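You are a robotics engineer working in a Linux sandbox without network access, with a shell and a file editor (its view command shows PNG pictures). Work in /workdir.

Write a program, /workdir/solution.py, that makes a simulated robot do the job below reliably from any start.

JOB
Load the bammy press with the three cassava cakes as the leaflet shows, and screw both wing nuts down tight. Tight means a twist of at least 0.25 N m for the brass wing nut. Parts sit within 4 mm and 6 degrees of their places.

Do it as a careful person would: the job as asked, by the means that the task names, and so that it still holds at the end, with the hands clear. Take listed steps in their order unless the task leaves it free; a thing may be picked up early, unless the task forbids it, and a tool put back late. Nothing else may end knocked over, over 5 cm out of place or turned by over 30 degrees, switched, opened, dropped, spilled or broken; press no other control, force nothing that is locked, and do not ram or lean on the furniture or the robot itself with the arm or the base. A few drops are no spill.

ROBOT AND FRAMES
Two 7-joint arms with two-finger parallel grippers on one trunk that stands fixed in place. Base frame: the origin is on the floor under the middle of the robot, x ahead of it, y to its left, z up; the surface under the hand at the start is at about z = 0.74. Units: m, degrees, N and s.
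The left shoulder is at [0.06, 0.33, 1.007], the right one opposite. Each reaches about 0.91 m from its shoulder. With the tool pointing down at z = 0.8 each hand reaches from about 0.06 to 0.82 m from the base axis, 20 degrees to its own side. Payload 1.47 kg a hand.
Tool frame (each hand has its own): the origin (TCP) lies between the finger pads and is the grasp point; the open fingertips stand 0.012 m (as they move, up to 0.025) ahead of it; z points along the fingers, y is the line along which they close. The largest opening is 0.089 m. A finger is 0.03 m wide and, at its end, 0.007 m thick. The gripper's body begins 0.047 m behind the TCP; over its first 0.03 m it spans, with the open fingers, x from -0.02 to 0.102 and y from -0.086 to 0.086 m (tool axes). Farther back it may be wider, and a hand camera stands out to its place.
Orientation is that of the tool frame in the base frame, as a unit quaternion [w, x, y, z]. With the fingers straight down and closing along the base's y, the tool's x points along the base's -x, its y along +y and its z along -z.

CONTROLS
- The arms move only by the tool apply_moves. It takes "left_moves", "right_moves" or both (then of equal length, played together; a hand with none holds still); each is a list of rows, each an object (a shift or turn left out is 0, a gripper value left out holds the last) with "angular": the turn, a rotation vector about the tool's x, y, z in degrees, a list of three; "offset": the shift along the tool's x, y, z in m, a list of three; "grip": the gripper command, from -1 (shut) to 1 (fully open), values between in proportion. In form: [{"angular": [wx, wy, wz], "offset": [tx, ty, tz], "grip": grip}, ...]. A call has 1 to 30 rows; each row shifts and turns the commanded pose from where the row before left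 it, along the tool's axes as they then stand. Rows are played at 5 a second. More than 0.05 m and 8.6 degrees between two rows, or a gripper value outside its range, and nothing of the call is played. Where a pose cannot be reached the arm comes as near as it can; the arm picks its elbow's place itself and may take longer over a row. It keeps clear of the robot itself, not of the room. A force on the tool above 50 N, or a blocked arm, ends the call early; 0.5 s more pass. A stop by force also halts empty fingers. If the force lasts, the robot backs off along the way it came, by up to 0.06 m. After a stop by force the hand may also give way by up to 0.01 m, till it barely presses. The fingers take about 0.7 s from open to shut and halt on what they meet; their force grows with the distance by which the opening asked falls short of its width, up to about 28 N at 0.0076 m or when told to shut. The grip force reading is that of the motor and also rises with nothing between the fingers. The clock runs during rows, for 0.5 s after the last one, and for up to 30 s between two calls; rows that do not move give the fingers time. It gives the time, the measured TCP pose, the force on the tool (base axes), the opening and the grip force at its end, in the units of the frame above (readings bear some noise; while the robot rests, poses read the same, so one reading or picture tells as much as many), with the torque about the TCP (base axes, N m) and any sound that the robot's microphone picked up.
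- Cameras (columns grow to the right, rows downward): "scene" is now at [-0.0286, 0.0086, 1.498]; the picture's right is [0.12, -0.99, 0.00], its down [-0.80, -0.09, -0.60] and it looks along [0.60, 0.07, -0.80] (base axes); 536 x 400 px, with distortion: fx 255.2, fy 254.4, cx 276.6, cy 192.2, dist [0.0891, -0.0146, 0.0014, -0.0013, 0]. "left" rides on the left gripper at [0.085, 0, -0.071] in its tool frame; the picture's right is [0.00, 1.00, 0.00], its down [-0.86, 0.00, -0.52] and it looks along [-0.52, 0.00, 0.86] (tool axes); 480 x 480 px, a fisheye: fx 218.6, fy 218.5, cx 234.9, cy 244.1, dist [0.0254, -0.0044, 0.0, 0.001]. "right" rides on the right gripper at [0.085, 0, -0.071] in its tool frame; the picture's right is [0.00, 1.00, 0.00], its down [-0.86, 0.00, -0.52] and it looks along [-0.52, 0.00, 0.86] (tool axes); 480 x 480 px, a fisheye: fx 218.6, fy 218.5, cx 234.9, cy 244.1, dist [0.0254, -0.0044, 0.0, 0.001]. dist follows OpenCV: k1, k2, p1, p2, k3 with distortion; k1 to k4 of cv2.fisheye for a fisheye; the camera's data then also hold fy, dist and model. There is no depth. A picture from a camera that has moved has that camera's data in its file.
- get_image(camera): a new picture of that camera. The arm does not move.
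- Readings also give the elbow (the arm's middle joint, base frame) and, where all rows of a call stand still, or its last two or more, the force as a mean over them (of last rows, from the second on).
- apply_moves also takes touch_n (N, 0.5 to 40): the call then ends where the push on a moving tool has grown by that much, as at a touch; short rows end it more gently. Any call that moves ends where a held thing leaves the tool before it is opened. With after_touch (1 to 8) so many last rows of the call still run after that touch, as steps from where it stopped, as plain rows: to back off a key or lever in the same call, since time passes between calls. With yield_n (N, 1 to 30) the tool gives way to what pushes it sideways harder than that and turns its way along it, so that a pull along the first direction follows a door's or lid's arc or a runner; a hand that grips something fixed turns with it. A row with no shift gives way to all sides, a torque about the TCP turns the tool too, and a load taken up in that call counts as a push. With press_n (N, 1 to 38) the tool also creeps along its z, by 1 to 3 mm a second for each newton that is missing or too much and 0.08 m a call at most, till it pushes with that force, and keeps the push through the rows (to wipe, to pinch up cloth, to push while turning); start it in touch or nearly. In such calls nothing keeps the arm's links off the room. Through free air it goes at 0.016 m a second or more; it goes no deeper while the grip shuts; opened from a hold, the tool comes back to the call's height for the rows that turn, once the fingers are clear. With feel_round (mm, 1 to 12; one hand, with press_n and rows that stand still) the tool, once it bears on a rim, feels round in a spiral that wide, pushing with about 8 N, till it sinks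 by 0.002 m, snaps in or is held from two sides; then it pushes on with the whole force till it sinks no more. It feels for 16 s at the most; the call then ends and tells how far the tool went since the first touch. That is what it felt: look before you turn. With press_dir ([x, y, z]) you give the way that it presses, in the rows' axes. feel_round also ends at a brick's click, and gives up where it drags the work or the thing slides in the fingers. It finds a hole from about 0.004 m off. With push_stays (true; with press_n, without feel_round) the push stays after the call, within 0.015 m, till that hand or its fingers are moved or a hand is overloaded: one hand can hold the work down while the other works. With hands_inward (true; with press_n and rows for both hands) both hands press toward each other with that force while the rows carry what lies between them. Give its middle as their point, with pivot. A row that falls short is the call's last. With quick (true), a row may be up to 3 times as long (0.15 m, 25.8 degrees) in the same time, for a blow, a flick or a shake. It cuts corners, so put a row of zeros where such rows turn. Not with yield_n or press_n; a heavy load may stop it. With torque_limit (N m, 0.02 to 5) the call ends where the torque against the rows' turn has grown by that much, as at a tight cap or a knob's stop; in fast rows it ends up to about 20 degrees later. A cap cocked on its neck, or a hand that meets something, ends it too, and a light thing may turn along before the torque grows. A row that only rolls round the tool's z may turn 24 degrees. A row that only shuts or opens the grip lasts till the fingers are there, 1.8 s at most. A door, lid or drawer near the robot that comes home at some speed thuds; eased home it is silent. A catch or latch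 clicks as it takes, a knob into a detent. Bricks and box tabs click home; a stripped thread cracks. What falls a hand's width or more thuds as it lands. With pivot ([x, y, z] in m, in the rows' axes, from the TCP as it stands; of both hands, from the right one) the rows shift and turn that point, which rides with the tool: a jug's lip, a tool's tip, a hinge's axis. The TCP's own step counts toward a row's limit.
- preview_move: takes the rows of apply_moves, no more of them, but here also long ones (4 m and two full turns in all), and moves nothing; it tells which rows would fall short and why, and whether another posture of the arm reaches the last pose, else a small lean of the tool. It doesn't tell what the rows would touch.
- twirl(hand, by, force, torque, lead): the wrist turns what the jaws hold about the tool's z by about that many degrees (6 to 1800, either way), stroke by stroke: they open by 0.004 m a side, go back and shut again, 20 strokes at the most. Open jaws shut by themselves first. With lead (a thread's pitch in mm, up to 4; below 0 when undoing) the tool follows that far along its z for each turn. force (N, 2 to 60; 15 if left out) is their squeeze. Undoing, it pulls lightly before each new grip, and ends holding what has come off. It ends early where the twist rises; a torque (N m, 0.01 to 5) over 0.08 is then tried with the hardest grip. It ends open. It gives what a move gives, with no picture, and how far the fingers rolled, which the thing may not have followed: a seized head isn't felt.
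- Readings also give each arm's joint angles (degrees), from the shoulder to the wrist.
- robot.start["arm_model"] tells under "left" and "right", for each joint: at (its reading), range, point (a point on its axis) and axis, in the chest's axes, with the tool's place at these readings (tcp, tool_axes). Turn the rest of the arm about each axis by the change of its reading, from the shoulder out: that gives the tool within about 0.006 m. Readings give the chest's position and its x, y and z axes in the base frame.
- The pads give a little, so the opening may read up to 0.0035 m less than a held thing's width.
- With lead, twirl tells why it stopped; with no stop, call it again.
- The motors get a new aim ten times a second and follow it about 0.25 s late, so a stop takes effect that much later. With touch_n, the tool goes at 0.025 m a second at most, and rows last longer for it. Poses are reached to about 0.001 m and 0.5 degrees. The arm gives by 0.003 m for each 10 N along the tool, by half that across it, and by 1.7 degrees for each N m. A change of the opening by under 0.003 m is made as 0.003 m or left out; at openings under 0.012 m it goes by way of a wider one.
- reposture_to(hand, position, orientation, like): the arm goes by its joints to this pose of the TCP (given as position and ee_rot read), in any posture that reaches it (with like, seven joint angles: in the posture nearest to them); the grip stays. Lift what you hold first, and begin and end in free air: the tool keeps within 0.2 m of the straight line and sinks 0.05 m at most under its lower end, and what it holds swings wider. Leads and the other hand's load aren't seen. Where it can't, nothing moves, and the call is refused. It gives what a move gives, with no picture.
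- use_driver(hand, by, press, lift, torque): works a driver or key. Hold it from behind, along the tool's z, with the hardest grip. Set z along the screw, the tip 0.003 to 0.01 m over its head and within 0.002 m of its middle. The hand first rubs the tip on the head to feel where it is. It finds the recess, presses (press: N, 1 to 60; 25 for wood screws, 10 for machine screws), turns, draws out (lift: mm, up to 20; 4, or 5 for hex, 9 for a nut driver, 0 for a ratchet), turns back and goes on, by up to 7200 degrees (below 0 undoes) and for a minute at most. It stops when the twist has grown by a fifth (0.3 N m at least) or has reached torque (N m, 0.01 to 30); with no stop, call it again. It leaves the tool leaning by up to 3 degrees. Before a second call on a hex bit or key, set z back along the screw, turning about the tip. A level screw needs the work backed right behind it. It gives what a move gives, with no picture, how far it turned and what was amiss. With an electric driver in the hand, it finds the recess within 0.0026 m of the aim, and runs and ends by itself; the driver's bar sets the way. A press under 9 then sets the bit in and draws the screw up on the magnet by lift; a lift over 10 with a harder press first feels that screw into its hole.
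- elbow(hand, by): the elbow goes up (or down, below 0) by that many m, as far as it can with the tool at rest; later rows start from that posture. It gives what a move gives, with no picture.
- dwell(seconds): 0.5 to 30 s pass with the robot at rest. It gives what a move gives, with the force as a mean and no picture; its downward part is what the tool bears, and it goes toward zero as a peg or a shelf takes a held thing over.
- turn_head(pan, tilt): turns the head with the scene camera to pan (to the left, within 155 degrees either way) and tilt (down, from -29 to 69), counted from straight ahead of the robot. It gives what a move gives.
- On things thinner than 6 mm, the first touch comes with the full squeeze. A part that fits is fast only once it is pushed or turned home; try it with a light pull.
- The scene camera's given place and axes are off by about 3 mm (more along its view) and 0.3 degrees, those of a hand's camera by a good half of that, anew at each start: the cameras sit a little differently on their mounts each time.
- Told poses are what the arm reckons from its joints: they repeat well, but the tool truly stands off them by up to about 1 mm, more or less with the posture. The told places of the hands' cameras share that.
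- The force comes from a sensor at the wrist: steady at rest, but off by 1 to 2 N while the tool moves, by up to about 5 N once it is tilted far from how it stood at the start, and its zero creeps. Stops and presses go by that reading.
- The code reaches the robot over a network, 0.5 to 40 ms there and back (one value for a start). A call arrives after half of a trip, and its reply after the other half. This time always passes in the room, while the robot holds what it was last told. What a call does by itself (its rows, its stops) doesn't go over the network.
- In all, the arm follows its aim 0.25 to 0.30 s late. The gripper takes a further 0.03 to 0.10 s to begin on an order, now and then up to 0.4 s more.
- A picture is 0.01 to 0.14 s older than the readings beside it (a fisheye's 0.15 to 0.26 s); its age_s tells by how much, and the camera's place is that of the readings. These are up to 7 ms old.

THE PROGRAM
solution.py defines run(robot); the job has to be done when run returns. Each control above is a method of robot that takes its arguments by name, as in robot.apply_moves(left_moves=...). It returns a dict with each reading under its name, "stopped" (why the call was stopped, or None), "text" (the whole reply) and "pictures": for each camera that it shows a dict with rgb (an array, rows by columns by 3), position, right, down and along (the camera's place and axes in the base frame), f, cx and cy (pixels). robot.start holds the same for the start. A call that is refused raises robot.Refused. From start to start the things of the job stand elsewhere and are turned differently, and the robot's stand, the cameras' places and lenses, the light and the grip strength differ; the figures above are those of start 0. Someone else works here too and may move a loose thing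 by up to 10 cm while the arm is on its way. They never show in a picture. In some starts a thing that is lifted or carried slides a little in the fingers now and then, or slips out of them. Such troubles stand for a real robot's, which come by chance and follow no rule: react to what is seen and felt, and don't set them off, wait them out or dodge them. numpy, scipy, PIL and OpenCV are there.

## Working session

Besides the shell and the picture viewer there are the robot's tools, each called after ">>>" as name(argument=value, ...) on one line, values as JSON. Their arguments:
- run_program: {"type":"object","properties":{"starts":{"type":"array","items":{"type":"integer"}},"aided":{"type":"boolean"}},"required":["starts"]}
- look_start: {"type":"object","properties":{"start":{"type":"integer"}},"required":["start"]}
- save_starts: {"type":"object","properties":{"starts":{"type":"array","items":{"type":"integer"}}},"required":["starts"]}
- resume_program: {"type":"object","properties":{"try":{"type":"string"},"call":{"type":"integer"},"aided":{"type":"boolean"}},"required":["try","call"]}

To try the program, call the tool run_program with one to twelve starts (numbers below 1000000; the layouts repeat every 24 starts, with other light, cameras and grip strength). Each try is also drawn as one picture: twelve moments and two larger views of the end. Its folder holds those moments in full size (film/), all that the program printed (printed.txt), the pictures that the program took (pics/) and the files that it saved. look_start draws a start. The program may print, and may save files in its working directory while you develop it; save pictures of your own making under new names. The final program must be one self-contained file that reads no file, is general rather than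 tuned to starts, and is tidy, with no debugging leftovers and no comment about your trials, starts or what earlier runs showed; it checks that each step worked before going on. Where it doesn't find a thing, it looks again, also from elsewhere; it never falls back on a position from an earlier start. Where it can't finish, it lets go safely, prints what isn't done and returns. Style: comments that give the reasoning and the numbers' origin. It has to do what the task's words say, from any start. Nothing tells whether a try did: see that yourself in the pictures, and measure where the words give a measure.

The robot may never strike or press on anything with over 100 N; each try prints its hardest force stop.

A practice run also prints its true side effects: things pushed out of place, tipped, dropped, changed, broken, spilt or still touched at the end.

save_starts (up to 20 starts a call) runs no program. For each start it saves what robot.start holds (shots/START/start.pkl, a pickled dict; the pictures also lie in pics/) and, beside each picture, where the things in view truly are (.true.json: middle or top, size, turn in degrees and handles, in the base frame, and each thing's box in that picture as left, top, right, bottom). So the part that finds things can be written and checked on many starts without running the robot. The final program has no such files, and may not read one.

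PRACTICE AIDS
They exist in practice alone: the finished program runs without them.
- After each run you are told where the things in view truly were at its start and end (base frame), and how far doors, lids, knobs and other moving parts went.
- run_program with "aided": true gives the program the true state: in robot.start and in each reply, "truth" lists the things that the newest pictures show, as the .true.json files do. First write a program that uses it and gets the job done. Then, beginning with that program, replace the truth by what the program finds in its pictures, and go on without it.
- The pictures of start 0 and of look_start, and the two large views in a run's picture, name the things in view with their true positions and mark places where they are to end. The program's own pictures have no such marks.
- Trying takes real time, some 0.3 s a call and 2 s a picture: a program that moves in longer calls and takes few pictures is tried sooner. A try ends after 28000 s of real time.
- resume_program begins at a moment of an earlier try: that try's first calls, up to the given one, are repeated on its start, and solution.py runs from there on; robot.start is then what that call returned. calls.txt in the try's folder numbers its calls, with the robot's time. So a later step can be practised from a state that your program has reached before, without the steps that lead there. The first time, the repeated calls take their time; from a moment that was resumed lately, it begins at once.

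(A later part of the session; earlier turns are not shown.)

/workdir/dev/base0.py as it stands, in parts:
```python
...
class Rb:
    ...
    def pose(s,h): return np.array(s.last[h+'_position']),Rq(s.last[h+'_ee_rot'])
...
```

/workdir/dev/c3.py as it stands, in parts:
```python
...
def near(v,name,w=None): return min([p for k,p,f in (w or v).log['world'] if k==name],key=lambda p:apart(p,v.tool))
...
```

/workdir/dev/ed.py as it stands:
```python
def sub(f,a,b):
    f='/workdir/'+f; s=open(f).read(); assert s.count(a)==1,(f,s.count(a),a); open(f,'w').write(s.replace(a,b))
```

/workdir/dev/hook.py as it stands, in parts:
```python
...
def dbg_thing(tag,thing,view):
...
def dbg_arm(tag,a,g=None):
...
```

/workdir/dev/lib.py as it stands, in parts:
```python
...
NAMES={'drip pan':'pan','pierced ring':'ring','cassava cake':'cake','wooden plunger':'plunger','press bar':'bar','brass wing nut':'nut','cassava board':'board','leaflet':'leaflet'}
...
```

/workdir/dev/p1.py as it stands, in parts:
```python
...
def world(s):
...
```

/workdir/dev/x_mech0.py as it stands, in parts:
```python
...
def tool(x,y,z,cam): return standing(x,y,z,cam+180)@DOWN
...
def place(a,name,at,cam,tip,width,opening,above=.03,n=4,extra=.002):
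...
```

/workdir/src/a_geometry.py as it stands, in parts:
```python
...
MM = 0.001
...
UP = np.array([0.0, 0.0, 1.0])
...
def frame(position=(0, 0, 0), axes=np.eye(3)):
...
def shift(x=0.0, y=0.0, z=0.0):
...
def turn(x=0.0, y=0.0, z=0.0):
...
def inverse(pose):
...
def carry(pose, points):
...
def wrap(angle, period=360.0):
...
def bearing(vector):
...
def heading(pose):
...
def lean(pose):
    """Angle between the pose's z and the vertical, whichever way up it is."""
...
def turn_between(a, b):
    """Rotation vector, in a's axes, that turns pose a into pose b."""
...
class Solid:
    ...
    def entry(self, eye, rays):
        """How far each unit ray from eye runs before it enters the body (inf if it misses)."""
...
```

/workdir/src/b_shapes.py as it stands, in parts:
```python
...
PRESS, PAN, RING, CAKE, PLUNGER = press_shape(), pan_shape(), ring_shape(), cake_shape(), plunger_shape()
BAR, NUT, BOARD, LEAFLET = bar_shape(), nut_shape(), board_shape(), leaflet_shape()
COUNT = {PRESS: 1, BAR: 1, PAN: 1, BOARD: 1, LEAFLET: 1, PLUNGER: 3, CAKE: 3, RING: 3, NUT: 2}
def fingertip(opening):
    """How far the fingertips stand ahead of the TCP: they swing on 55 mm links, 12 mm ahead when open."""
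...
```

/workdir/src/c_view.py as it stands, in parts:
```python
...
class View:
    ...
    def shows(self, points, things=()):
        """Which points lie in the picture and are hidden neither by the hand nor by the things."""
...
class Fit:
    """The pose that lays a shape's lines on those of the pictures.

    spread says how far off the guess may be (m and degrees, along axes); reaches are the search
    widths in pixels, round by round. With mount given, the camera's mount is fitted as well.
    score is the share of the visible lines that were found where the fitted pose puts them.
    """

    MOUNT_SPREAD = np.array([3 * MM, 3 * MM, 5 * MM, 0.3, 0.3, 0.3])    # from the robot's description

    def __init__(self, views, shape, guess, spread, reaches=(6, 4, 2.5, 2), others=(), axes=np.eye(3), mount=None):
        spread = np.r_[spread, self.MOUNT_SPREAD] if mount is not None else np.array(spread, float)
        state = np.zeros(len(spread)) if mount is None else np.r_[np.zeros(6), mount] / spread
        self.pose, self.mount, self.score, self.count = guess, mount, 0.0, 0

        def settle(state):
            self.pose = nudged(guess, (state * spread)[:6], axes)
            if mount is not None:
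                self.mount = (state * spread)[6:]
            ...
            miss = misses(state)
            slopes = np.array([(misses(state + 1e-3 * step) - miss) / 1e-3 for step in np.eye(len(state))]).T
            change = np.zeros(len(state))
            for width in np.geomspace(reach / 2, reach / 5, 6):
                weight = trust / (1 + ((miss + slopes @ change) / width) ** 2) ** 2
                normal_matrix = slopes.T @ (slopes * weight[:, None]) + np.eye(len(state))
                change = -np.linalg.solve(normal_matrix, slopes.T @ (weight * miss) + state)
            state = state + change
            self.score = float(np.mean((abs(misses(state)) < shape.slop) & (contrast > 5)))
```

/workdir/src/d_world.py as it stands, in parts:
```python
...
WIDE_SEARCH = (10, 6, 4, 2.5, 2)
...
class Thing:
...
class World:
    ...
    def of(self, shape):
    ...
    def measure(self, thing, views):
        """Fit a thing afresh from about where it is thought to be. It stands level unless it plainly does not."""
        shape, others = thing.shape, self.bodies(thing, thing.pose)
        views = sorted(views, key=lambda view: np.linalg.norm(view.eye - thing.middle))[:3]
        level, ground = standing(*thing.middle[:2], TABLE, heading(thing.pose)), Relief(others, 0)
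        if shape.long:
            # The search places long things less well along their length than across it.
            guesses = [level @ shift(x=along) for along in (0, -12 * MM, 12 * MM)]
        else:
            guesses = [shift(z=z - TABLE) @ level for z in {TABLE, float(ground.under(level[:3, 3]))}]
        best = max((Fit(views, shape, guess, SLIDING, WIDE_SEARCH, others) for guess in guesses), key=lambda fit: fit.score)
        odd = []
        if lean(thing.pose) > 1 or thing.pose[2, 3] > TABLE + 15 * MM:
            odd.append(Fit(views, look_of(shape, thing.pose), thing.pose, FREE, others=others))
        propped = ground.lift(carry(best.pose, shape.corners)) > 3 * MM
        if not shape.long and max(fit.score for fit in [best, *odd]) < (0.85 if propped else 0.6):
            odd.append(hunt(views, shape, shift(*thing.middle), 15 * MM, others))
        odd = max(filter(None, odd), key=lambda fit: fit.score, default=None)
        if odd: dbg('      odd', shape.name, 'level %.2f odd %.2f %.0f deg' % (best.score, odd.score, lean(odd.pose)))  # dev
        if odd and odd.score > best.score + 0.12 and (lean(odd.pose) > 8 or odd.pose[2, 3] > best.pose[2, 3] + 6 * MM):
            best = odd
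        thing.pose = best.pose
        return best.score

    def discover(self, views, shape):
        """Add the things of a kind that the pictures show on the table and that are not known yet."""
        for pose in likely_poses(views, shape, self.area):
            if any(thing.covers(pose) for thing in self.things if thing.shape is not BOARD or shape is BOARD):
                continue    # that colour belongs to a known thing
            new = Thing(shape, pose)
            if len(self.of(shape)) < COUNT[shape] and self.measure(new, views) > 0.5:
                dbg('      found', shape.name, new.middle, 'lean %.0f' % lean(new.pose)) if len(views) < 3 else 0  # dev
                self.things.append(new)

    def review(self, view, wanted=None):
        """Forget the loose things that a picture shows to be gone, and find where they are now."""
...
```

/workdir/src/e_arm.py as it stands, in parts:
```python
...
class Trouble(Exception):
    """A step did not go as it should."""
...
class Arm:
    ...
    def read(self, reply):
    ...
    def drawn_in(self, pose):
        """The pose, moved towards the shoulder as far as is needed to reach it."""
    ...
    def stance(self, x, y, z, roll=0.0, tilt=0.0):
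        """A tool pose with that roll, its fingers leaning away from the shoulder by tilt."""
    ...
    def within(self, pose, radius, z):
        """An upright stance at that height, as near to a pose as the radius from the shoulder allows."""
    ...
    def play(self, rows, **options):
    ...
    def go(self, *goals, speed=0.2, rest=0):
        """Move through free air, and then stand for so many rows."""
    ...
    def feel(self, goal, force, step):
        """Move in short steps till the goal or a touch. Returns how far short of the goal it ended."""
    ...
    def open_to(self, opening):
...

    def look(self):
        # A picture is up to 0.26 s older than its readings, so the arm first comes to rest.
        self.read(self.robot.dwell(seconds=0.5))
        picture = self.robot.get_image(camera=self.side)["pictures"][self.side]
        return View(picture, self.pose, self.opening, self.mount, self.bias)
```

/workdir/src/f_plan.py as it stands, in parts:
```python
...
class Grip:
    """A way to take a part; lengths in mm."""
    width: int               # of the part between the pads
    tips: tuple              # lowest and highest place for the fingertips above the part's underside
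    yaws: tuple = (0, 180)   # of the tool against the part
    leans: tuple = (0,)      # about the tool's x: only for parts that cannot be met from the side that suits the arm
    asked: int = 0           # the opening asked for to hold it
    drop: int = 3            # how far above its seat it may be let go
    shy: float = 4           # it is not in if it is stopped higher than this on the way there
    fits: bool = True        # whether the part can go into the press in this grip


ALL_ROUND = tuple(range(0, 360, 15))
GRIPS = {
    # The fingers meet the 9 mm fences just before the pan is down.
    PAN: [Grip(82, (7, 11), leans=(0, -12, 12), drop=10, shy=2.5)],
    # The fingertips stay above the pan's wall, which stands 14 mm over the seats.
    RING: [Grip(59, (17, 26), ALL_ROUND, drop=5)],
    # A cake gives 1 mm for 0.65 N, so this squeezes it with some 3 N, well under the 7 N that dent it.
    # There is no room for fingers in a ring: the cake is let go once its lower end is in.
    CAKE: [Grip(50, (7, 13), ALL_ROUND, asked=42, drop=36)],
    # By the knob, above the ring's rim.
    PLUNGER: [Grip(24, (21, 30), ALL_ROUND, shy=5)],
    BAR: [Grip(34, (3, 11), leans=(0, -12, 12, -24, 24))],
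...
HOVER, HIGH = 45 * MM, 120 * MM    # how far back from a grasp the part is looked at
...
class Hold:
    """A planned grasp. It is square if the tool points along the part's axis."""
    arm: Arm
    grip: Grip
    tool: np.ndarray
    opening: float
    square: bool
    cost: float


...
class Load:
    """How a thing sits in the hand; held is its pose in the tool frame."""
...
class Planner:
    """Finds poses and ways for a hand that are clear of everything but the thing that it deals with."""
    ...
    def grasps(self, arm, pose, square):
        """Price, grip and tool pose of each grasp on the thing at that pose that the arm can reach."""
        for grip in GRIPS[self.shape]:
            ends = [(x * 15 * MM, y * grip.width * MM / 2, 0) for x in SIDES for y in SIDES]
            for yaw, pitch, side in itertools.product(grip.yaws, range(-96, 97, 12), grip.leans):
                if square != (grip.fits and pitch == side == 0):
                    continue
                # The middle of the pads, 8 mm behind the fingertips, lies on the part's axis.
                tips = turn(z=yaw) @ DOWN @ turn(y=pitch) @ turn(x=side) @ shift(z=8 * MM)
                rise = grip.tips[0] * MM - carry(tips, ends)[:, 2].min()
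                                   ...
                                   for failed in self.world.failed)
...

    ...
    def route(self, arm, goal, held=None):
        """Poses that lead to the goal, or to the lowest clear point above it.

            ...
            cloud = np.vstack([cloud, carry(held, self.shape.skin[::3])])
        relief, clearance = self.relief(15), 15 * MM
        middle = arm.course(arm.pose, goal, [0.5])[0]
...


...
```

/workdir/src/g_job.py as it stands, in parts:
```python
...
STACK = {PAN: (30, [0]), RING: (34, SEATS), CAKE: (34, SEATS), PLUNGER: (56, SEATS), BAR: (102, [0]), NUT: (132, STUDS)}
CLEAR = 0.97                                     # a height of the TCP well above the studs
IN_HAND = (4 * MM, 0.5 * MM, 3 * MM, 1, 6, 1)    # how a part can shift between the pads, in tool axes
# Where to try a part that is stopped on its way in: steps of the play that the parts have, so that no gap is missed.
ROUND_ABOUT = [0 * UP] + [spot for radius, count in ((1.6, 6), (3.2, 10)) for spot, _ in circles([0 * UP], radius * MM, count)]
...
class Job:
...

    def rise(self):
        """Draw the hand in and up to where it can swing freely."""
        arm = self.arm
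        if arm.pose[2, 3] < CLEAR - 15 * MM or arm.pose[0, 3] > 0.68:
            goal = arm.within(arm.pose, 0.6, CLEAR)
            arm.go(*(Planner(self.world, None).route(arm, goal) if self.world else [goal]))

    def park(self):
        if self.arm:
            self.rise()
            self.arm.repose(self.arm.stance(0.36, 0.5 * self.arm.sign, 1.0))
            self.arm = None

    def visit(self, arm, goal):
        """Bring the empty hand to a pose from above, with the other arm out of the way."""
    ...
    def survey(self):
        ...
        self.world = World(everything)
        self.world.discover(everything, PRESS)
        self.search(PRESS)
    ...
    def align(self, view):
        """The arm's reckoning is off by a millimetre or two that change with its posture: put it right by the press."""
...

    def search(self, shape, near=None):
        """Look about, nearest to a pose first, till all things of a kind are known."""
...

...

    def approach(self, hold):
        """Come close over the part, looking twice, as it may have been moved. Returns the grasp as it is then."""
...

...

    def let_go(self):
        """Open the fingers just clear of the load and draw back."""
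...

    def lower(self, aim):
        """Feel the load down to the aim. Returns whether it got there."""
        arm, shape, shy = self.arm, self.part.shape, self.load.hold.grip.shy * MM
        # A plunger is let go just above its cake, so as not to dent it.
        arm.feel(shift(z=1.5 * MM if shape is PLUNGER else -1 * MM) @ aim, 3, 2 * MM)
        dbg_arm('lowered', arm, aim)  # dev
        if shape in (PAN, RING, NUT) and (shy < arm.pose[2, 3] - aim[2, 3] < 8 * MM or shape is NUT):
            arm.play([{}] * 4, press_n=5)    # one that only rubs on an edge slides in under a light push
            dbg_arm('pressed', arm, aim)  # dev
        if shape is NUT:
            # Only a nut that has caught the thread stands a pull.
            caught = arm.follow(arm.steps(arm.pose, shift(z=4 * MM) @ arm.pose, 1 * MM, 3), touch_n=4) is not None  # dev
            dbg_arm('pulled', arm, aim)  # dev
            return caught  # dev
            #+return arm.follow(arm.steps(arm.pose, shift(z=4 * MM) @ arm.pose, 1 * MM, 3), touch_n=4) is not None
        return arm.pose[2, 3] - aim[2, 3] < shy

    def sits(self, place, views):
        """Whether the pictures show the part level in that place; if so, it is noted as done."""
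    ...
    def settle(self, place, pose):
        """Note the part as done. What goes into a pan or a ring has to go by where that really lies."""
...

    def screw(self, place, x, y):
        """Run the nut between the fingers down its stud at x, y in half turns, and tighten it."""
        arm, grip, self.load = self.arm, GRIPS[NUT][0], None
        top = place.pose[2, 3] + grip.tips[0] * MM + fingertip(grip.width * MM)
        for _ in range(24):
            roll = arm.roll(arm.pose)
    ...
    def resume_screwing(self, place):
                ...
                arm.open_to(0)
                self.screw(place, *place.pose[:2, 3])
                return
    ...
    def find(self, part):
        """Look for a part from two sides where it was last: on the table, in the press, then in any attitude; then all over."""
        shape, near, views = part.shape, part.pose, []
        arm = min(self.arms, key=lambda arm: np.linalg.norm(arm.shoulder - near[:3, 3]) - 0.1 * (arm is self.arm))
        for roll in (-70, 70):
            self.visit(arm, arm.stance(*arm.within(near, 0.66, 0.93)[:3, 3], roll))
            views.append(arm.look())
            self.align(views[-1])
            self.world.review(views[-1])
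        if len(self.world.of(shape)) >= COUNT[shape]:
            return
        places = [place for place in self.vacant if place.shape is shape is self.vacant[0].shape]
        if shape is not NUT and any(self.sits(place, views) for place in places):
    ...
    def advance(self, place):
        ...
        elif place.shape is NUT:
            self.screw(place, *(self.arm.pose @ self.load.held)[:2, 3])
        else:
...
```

```bash
cd /workdir; python - <<'E'
exec(open('dev/ed.py').read())
g='src/g_job.py'
a=open(g).read()
def between(a,i,j,new):
    i=a.index(i); j=a.index(j,i); return a[:i]+new+a[j:]
a=between(a,"    def rise(self):","    def park(self):",'''    def rise(self):
        """Draw the hand in and up to where it can swing freely. Near a straight wrist it is best not turned meanwhile."""
        arm = self.arm
        if arm.pose[2, 3] < CLEAR - 15 * MM or arm.pose[0, 3] > 0.68:
            goal = frame(arm.within(arm.pose, 0.6, CLEAR)[:3, 3], arm.pose[:3, :3])
            try:
                arm.go(*(Planner(self.world, None).route(arm, arm.drawn_in(goal)) if self.world else [goal]))
            except Trouble:
                if arm.pose[2, 3] < CLEAR - 40 * MM:
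                    raise

''')
a=between(a,"    def search(self","    def search(self",'''    def look_round(self, arm, pose):
        """Two pictures of a spot from opposite sides."""
        views = []
        for roll in (-70, 70):
            self.visit(arm, arm.stance(*arm.within(pose, 0.66, 0.93)[:3, 3], roll))
            views.append(arm.look())
        return views

''')
a=between(a,"    def approach(self","    def let_go(self",'''    def examine(self, views):
        """Measure the part with one more picture, which also shows whether anything has been moved."""
        views.append(self.arm.look())
        self.world.review(views[-1], self.part)
        if self.part not in self.world.things:
            raise Trouble(f"the {self.part.shape.name} is not where it was")
        score = self.world.measure(self.part, views)  # dev
        dbg_thing('measured %.2f' % score, self.part, views[-1])  # dev
        #+self.world.measure(self.part, views)

    def approach(self, hold):
        """Come close over the part, looking from afar and from near. Returns the grasp as it is then."""
        arm, part = hold.arm, self.part
        # Seen face on, a tilt hardly shows.
        views = self.look_round(arm, part.pose) if lean(part.pose) > 1 else []
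        self.visit(arm, hold.tool @ shift(z=-HIGH))
        self.examine(views)
        planner, planned = Planner(self.world, part), copy.copy(part)
        hold = planner.hold(arm, part.pose, True) or planner.hold(arm, part.pose, False)
        if hold:
            high = hold.tool @ shift(z=-HIGH)
            arm.open_to(hold.opening)
            arm.go(*planner.route(arm, high), high, hold.tool @ shift(z=-HOVER), speed=0.15)
            self.examine(views)
        if not hold or np.linalg.norm(part.middle - planned.middle) > 6 * MM or abs(lean(part.pose) - lean(planned.pose)) > 10:
            self.part = None    # it is untouched, and now better known
            raise Trouble(f"the {part.shape.name} lies otherwise than was thought")
        spin = 0 if part.shape.round or lean(part.pose) > 1 else wrap(heading(part.pose) - heading(planned.pose), 180)
        change = shift(*part.middle) @ turn(z=spin) @ shift(*-planned.middle)
        hold.tool, part.pose = change @ hold.tool, change @ planned.pose
        arm.go(hold.tool @ shift(z=-HOVER), speed=0.05)
        return hold

    def take(self, hold):
        """Grasp the part, lift it a little and see how it sits in the hand."""
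        hold = self.approach(hold)
        arm, shape = hold.arm, self.part.shape
        short = arm.feel(hold.tool, 5, 4 * MM)
        dbg_arm('down', arm, hold.tool)  # dev
        if short > 2.5 * MM or not self.shut(hold.grip):
            self.world.failed.append(hold.tool)
            arm.open_to(hold.opening)
            raise Trouble(f"the fingers did not get round the {shape.name}")
        dbg_arm('shut', arm, hold.tool)  # dev
        # The pads centre the part and turn it their way; along them it stays where it stood.
        x, _, z = (inverse(arm.pose) @ hold.tool)[:3, 3]
        held = shift(x, 0, z) @ inverse(hold.tool) @ self.part.pose
        self.load = Load(hold, held @ turn(z=shape.round * (bearing(held[1, :2]) - 90)))
        arm.go(arm.drawn_in(shift(z=25 * MM) @ arm.pose), speed=0.06)
        if not self.gauge(arm.look()):
            raise Trouble(f"the {shape.name} did not come up with the hand")

    def shut(self, grip):
        """Shut the fingers on the part. Returns whether they hold it."""
        if not grip.asked:
            self.arm.open_to(0)
            return grip.holds(self.arm)
        # A soft part that is met fast bounces between the pads: close in by short steps and let it settle.
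        for opening in np.linspace(grip.width + 2, grip.asked, 4):
            self.arm.open_to(opening * MM)
            dbg_arm('closing', self.arm)  # dev
        for _ in range(4):
            self.arm.rest(1)
            if grip.holds(self.arm) and abs(self.arm.opening / MM - grip.asked) < 1.5:
                break
        return grip.holds(self.arm)

    def gauge(self, view):
        """Measure how the load sits between the pads. Returns whether it is there at all."""
        arm, load = self.arm, self.load
        believed = arm.pose @ load.held
        # One picture cannot tell how far off the part is, but it only slides straight down, or swings between the pads.
        axes = np.array([np.cross(arm.pose[:3, 1], UP), arm.pose[:3, 1], UP]).T
        ways = [(0, 0, SAGGING), (0.15, 0, SWINGING)] + [(0.15, sag * MM, SAGGING) for sag in (7, 14, 21)]
        fits = [(Fit([view], self.part.shape.held, shift(z=-sag) @ believed, spread, WIDE_SEARCH, axes=axes, slop=2), doubt)
                for doubt, sag, spread in ways]
        fit = max(fits, key=lambda entry: entry[0].score - entry[1])[0]
        dbg_held(self.part, load, inverse(arm.pose) @ fit.pose, fit, view, arm)  # dev
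        there = load.hold.grip.holds(arm)
        if there and fit.score > 0.6:
            load.held = inverse(arm.pose) @ fit.pose
        self.part.pose = arm.pose @ load.held
        return there

''')
a=between(a,"    def lower(self","    def sits(self",'''    def lower(self, aim):
        """Feel the load down to the aim. Returns whether it got there."""
        arm, shape, grip = self.arm, self.part.shape, self.load.hold.grip
        arm.feel(shift(z=-grip.beyond * MM) @ aim, 3, 2 * MM)
        dbg_arm('lowered', arm, aim)  # dev
        if shape is NUT:
            # Only a nut that has caught the thread stands a pull.
            low = arm.pose
            arm.feel(shift(z=6 * MM) @ low, 4, 1 * MM)
            dbg_arm('pulled', arm, aim)  # dev
            return arm.pose[2, 3] - low[2, 3] < 3 * MM
        if shape in (PAN, RING) and grip.shy * MM < arm.pose[2, 3] - aim[2, 3] < 8 * MM:
            arm.play([{}] * 4, press_n=5)    # one that only rubs on an edge slides in under a light push
            dbg_arm('pressed', arm, aim)  # dev
        return arm.pose[2, 3] - aim[2, 3] < grip.shy * MM

''')
open(g,'w').write(a)
sub(g,"IN_HAND = (4 * MM, 0.5 * MM, 3 * MM, 1, 6, 1)    # how a part can shift between the pads, in tool axes\n",
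"""# How a part can shift in the hand: along the pads, across them and down, then turns about these.
SAGGING, SWINGING = (0.1 * MM, 1 * MM, 4 * MM, 1e-4, 1e-4, 1e-4), (2 * MM, 1 * MM, 4 * MM, 1, 8, 1)
""")
sub(g,"CLEAR = 0.97                                     #","CLEAR = 0.97    #")
sub(g,"""    def screw(self, place, x, y):
        \"\"\"Run the nut between the fingers down its stud at x, y in half turns, and tighten it.\"\"\"
        arm, grip, self.load = self.arm, GRIPS[NUT][0], None
        top = place.pose[2, 3] + grip.tips[0] * MM + fingertip(grip.width * MM)
""","""    def screw(self, place):
        \"\"\"Run the nut between the fingers down its stud in half turns, and tighten it.\"\"\"
        arm, grip, self.load = self.arm, GRIPS[NUT][0], None
        x, y, top = place.pose[:3, 3] + UP * (grip.tips[0] * MM + fingertip(grip.width * MM))
""")
sub(g,"self.screw(place, *place.pose[:2, 3])","self.screw(place)")
sub(g,"self.screw(place, *(self.arm.pose @ self.load.held)[:2, 3])","self.screw(place)")
sub(g,"""        shape, near, views = part.shape, part.pose, []
""","""        shape, near = part.shape, part.pose
""")
sub(g,"""        for roll in (-70, 70):
            self.visit(arm, arm.stance(*arm.within(near, 0.66, 0.93)[:3, 3], roll))
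            views.append(arm.look())
            self.align(views[-1])
            self.world.review(views[-1])
        if len(self.world.of(shape)) >= COUNT[shape]:
            return
""","""        views = self.look_round(arm, near)
        self.world.discover(views, shape)
        if len(self.world.of(shape)) >= COUNT[shape]:
            return
""")
sub(g,"self.world.discover(everything, PRESS)","self.world.discover(everything, PRESS, 0.25)    # the cameras do not agree well as yet")
w='src/d_world.py'
sub(w,"def discover(self, views, shape):","def discover(self, views, shape, enough=0.5):")
sub(w,"self.measure(new, views) > 0.5:","self.measure(new, views) > enough:")
sub(w,"thing.middle))[:3]","thing.middle))[:4]")
c='src/c_view.py'
sub(c,"axes=np.eye(3), mount=None):","axes=np.eye(3), mount=None, slop=1):")
sub(c,"< shape.slop) &","< slop * shape.slop) &")
sub(c,"    score is the share of the visible lines that were found where the fitted pose puts them.\n","    score is the share of the visible lines that were found where the fitted pose puts them;\n    slop widens what counts as there, for things very near the camera.\n")
e='src/e_arm.py'
sub(e,"""    def look(self):
        # A picture is up to 0.26 s older than its readings, so the arm first comes to rest.
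        self.read(self.robot.dwell(seconds=0.5))
""","""    def rest(self, seconds):
        self.read(self.robot.dwell(seconds=seconds))

    def look(self):
        self.rest(0.5)    # a picture is up to 0.26 s older than its readings
""")
f='src/f_plan.py'
sub(f,"""    shy: float = 4           # it is not in if it is stopped higher than this on the way there
    fits: bool = True        # whether the part can go into the press in this grip
""","""    beyond: float = 4        # how far past that height the hand goes on if it feels nothing
    shy: float = 4           # the part is not in if it is stopped higher than this on the way there
    fits: bool = True        # whether the part can go into the press in this grip

    def holds(self, arm):
        \"\"\"Whether the readings are those of fingers on such a part. Empty and at rest, the squeeze reads under 0.3 N.\"\"\"
        return abs(arm.opening / MM - (self.asked or self.width)) < 5 and arm.squeeze > 0.6
""")
sub(f,"asked=42, drop=36)","asked=42, drop=36, beyond=1)")
sub(f,"""    # By the knob, above the ring's rim.
    PLUNGER: [Grip(24, (21, 30), ALL_ROUND, shy=5)],""","""    # By the knob, above the ring's rim; it is let go just above its cake, so as not to dent it.
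    PLUNGER: [Grip(24, (21, 30), ALL_ROUND, beyond=-1.5, shy=5)],""")
sub(f,"if square != (grip.fits and pitch == side == 0):","if square != (grip.fits and pitch == side == 0 and lean(pose) < 8):")
sub(f,"\"\"\"A planned grasp. It is square if the tool points along the part's axis.\"\"\"","\"\"\"A planned grasp. It is square if the part stands level and the tool points straight down on it.\"\"\"")
sub(f,"relief, clearance = self.relief(15), 15 * MM","relief, clearance = self.relief(15), 20 * MM    # room for a load to slide down in the fingers")
E
cat > dev/t4.py <<'E'
exec(open('/workdir/dev/lib.py').read())
# held looks: score and shift against the truth, for the new gauge
def dbg(*a): pass
class A: pass
def run(shape,runs,show=True):
  S=[]
  for r in runs:
    V=L[r]; first=None
    for n,v in enumerate(V):
        if 'held' not in v.log or v.log['held'][0]!=shape.name: continue
        if v.log['tag'] in('take',) or first is None or (v.log['tag']=='gauge' and V[n-1].log['tag']!='gauge'): first=v.log['held'][1]
        held=first@turn(z=shape.round*(bearing(first[1,:2])-90))
        if v.log['last'][v.log['hand']+'_grasp_force']<.6: continue
        J=Job.__new__(Job); J.arm=A(); J.arm.pose=v.tool; J.arm.opening=v.opening; J.arm.squeeze=5; J.part=Thing(shape,np.eye(4)); J.load=Load(Hold(None,GRIPS[shape][0],None,0,True,0),held)
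        out=[]
        def dbg_held(t,l,seen,fit,*a): out.extend([seen,fit.score])
        globals()['dbg_held']=dbg_held
        J.gauge(v); seen,sc=out; h=UP*shape.height/2
        t=[t for t in v.log['truth'] if NAMES.get(t['name'])==shape.name]
        tz=(carry(inverse(v.tool),min(t,key=lambda t:np.linalg.norm(t['centre']-v.tool[:3,3]))['centre'])-carry(held,h))[2]*1e3 if t else 0
        d=(carry(seen,h)-carry(held,h))*1e3; rot=np.linalg.norm(turn_between(seen,held))
        S.append('%.2f y%.1f z%.1f/%.1f'%(sc,d[1],d[2],tz)+(' R%.0f'%rot if rot>.5 else ''))
  print(shape.name,' | '.join(S))
L={r:load(r) for r in sys.argv[1:]}
for sh in STACK: run(sh,L)
E
python dev/t4.py 014_start28 014_start34 014_start43 013_start26
```

```text
pan 0.90 y0.9 z-0.2/-0.2 | 0.91 y1.1 z-0.2/-0.2 | 0.96 y0.0 z-0.8/-0.0 | 0.83 y0.2 z-0.9/-0.2 | 0.92 y0.6 z-0.2/0.2 | 0.87 y0.5 z-0.1/-0.3 | 0.99 y-0.1 z1.3/-0.4 | 0.81 y0.1 z1.7/0.5
ring 0.82 y0.8 z-0.8/-0.6 | 0.09 y0.0 z6.2/27.3 | 0.89 y0.8 z-0.7/-0.3 | 0.75 y0.3 z-1.2/-0.4 | 1.00 y0.2 z-0.9/0.0 | 0.86 y0.3 z-0.9/-0.4 | 0.94 y0.1 z-0.9/-0.1 | 0.57 y0.8 z-0.5/-0.4 | 0.82 y0.2 z-0.8/0.2 | 0.76 y1.0 z-0.5/-0.2 R1 | 0.88 y0.3 z-0.1/-0.2 | 0.78 y1.2 z6.4/5.8 | 0.65 y-0.3 z-3.2/1.7 R1 | 1.00 y0.1 z-0.4/0.3 | 0.09 y0.0 z5.6/27.0 | 0.90 y-0.1 z-0.3/-0.0 | 0.64 y0.2 z-0.3/0.2 | 0.88 y0.3 z-0.7/-0.6 | 0.92 y1.2 z-0.1/0.1 R1 | 0.92 y1.2 z-0.1/-0.4 | 0.90 y1.2 z-0.4/-0.4 | 0.88 y1.1 z-0.7/-0.5 | 0.89 y1.0 z-0.4/-0.3 | 0.61 y0.0 z-0.6/0.5 | 0.85 y0.1 z-0.8/-0.6 | 0.93 y-0.3 z-0.5/-0.2 R1 | 0.97 y-0.2 z-0.1/0.5 | 0.92 y-0.5 z-0.3/0.0 | 0.67 y-0.0 z0.7/0.4 | 0.89 y-0.1 z-0.1/0.5 | 0.62 y1.3 z-0.5/0.0
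cake 0.62 y0.0 z0.6/-0.2 | 0.67 y0.7 z0.5/0.3 | 0.73 y0.1 z0.5/0.5 | 0.74 y0.3 z0.8/1.5 | 0.91 y1.5 z-0.2/-0.5 | 0.54 y0.2 z-1.4/0.7 | 0.60 y0.2 z0.3/0.3 | 0.50 y-0.2 z0.5/-0.3 | 0.46 y0.7 z1.9/1.6 | 0.58 y0.0 z0.6/1.6 R14 | 0.66 y-0.3 z0.9/0.8 R13 | 0.66 y-0.3 z0.8/0.8 R13 | 0.85 y-0.1 z0.8/0.1 | 0.63 y-0.0 z1.4/0.3 | 0.83 y-0.0 z7.5/6.6 | 0.70 y0.3 z-0.3/-0.0 | 0.60 y0.1 z-0.2/0.4 | 0.60 y0.1 z-0.2/0.4 | 0.58 y0.3 z-0.6/-0.1 | 0.58 y0.3 z-0.5/-0.1 | 0.62 y0.2 z-0.1/-0.2 | 0.65 y0.3 z0.2/0.1 | 0.78 y0.9 z0.1/0.1 | 0.83 y0.1 z0.4/-0.3 | 0.83 y-0.2 z-0.5/0.5 | 0.76 y1.0 z0.9/0.2 | 0.69 y0.5 z0.6/0.4 | 0.88 y0.6 z-0.7/-1.0 | 0.77 y0.5 z-0.7/-1.1
plunger 0.83 y0.2 z-0.8/-0.0 | 0.57 y0.7 z-0.8/-0.6 | 0.94 y0.8 z-0.5/0.3 | 0.90 y0.1 z-0.1/-0.0 | 0.50 y0.7 z-0.3/-0.3 | 0.92 y1.1 z13.8/14.4 | 0.98 y0.4 z-0.0/-0.3 | 0.67 y0.4 z-1.4/-0.6 | 1.00 y-0.1 z-0.8/0.3 | 0.94 y0.3 z0.3/-0.2 | 0.91 y-0.6 z-1.4/-0.7 | 0.95 y1.7 z0.2/-0.4 | 0.52 y0.3 z0.7/-0.2 | 1.00 y0.2 z0.5/-0.4 | 0.88 y0.1 z0.2/-0.1 | 0.67 y-0.6 z-1.1/0.0
bar 0.86 y-1.0 z-2.4/1.7 R3 | 0.88 y0.1 z-1.0/-0.2 | 0.56 y0.3 z-1.2/-0.1 | 0.94 y-0.3 z0.1/0.6 | 0.92 y-0.2 z0.1/-0.7 | 0.74 y0.4 z-4.1/-0.4
nut 0.79 y-0.3 z-1.0/-0.7 | 0.79 y0.6 z-0.4/-1.1 | 0.82 y0.5 z-0.2/-0.7 | 0.81 y0.5 z-0.5/-0.5 | 0.81 y0.4 z-0.0/-0.4 | 0.81 y0.5 z-0.4/-0.6 | 0.87 y-0.0 z-0.3/-0.6 | 0.97 y-0.6 z0.2/-0.4 | 0.95 y0.7 z-0.1/-0.7 | 0.52 y1.0 z-1.0/-0.4 | 1.00 y1.4 z-0.1/-0.3 | 0.97 y0.0 z0.3/-0.1
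```

```bash
cd /workdir; ls; cat mk.sh; wc -l src/*.py dev/*.py
```

```text
__pycache__
dev
mk.sh
pics
runs
shots
solution.py
src
src_old
src_v1
start0
t_layout.py
v
cd /workdir; cat src/[a-h]_*.py dev/hook.py > solution.py; python -m py_compile solution.py && wc -l solution.py
   181 src/a_geometry.py
   126 src/b_shapes.py
   196 src/c_view.py
   220 src/d_world.py
   148 src/e_arm.py
   216 src/f_plan.py
   502 src/g_job.py
    34 dev/base0.py
    16 dev/c1.py
    12 dev/c2.py
    39 dev/c3.py
    19 dev/cal0.py
    37 dev/cam0.py
    26 dev/col.py
     2 dev/ed.py
    51 dev/hook.py
    18 dev/lay.py
    81 dev/lib.py
    50 dev/m1.py
    25 dev/m2.py
    14 dev/m3.py
    18 dev/m4.py
    17 dev/m5.py
    47 dev/p1.py
     7 dev/p2.py
    16 dev/p3.py
     5 dev/s1.py
    16 dev/s2.py
    30 dev/s3.py
    13 dev/s4.py
    22 dev/s5.py
    19 dev/s6.py
     9 dev/s7.py
    14 dev/s8.py
    12 dev/show.py
    25 dev/sum.py
     7 dev/t1.py
     8 dev/t2.py
    16 dev/t3.py
    25 dev/t4.py
    19 dev/x_cake.py
    38 dev/x_mech0.py
    16 dev/x_mech1.py
    19 dev/x_mech2.py
    16 dev/x_mech3.py
    24 dev/x_mech4.py
     9 dev/x_stuck.py
    18 dev/x_survey.py
  2498 total
```

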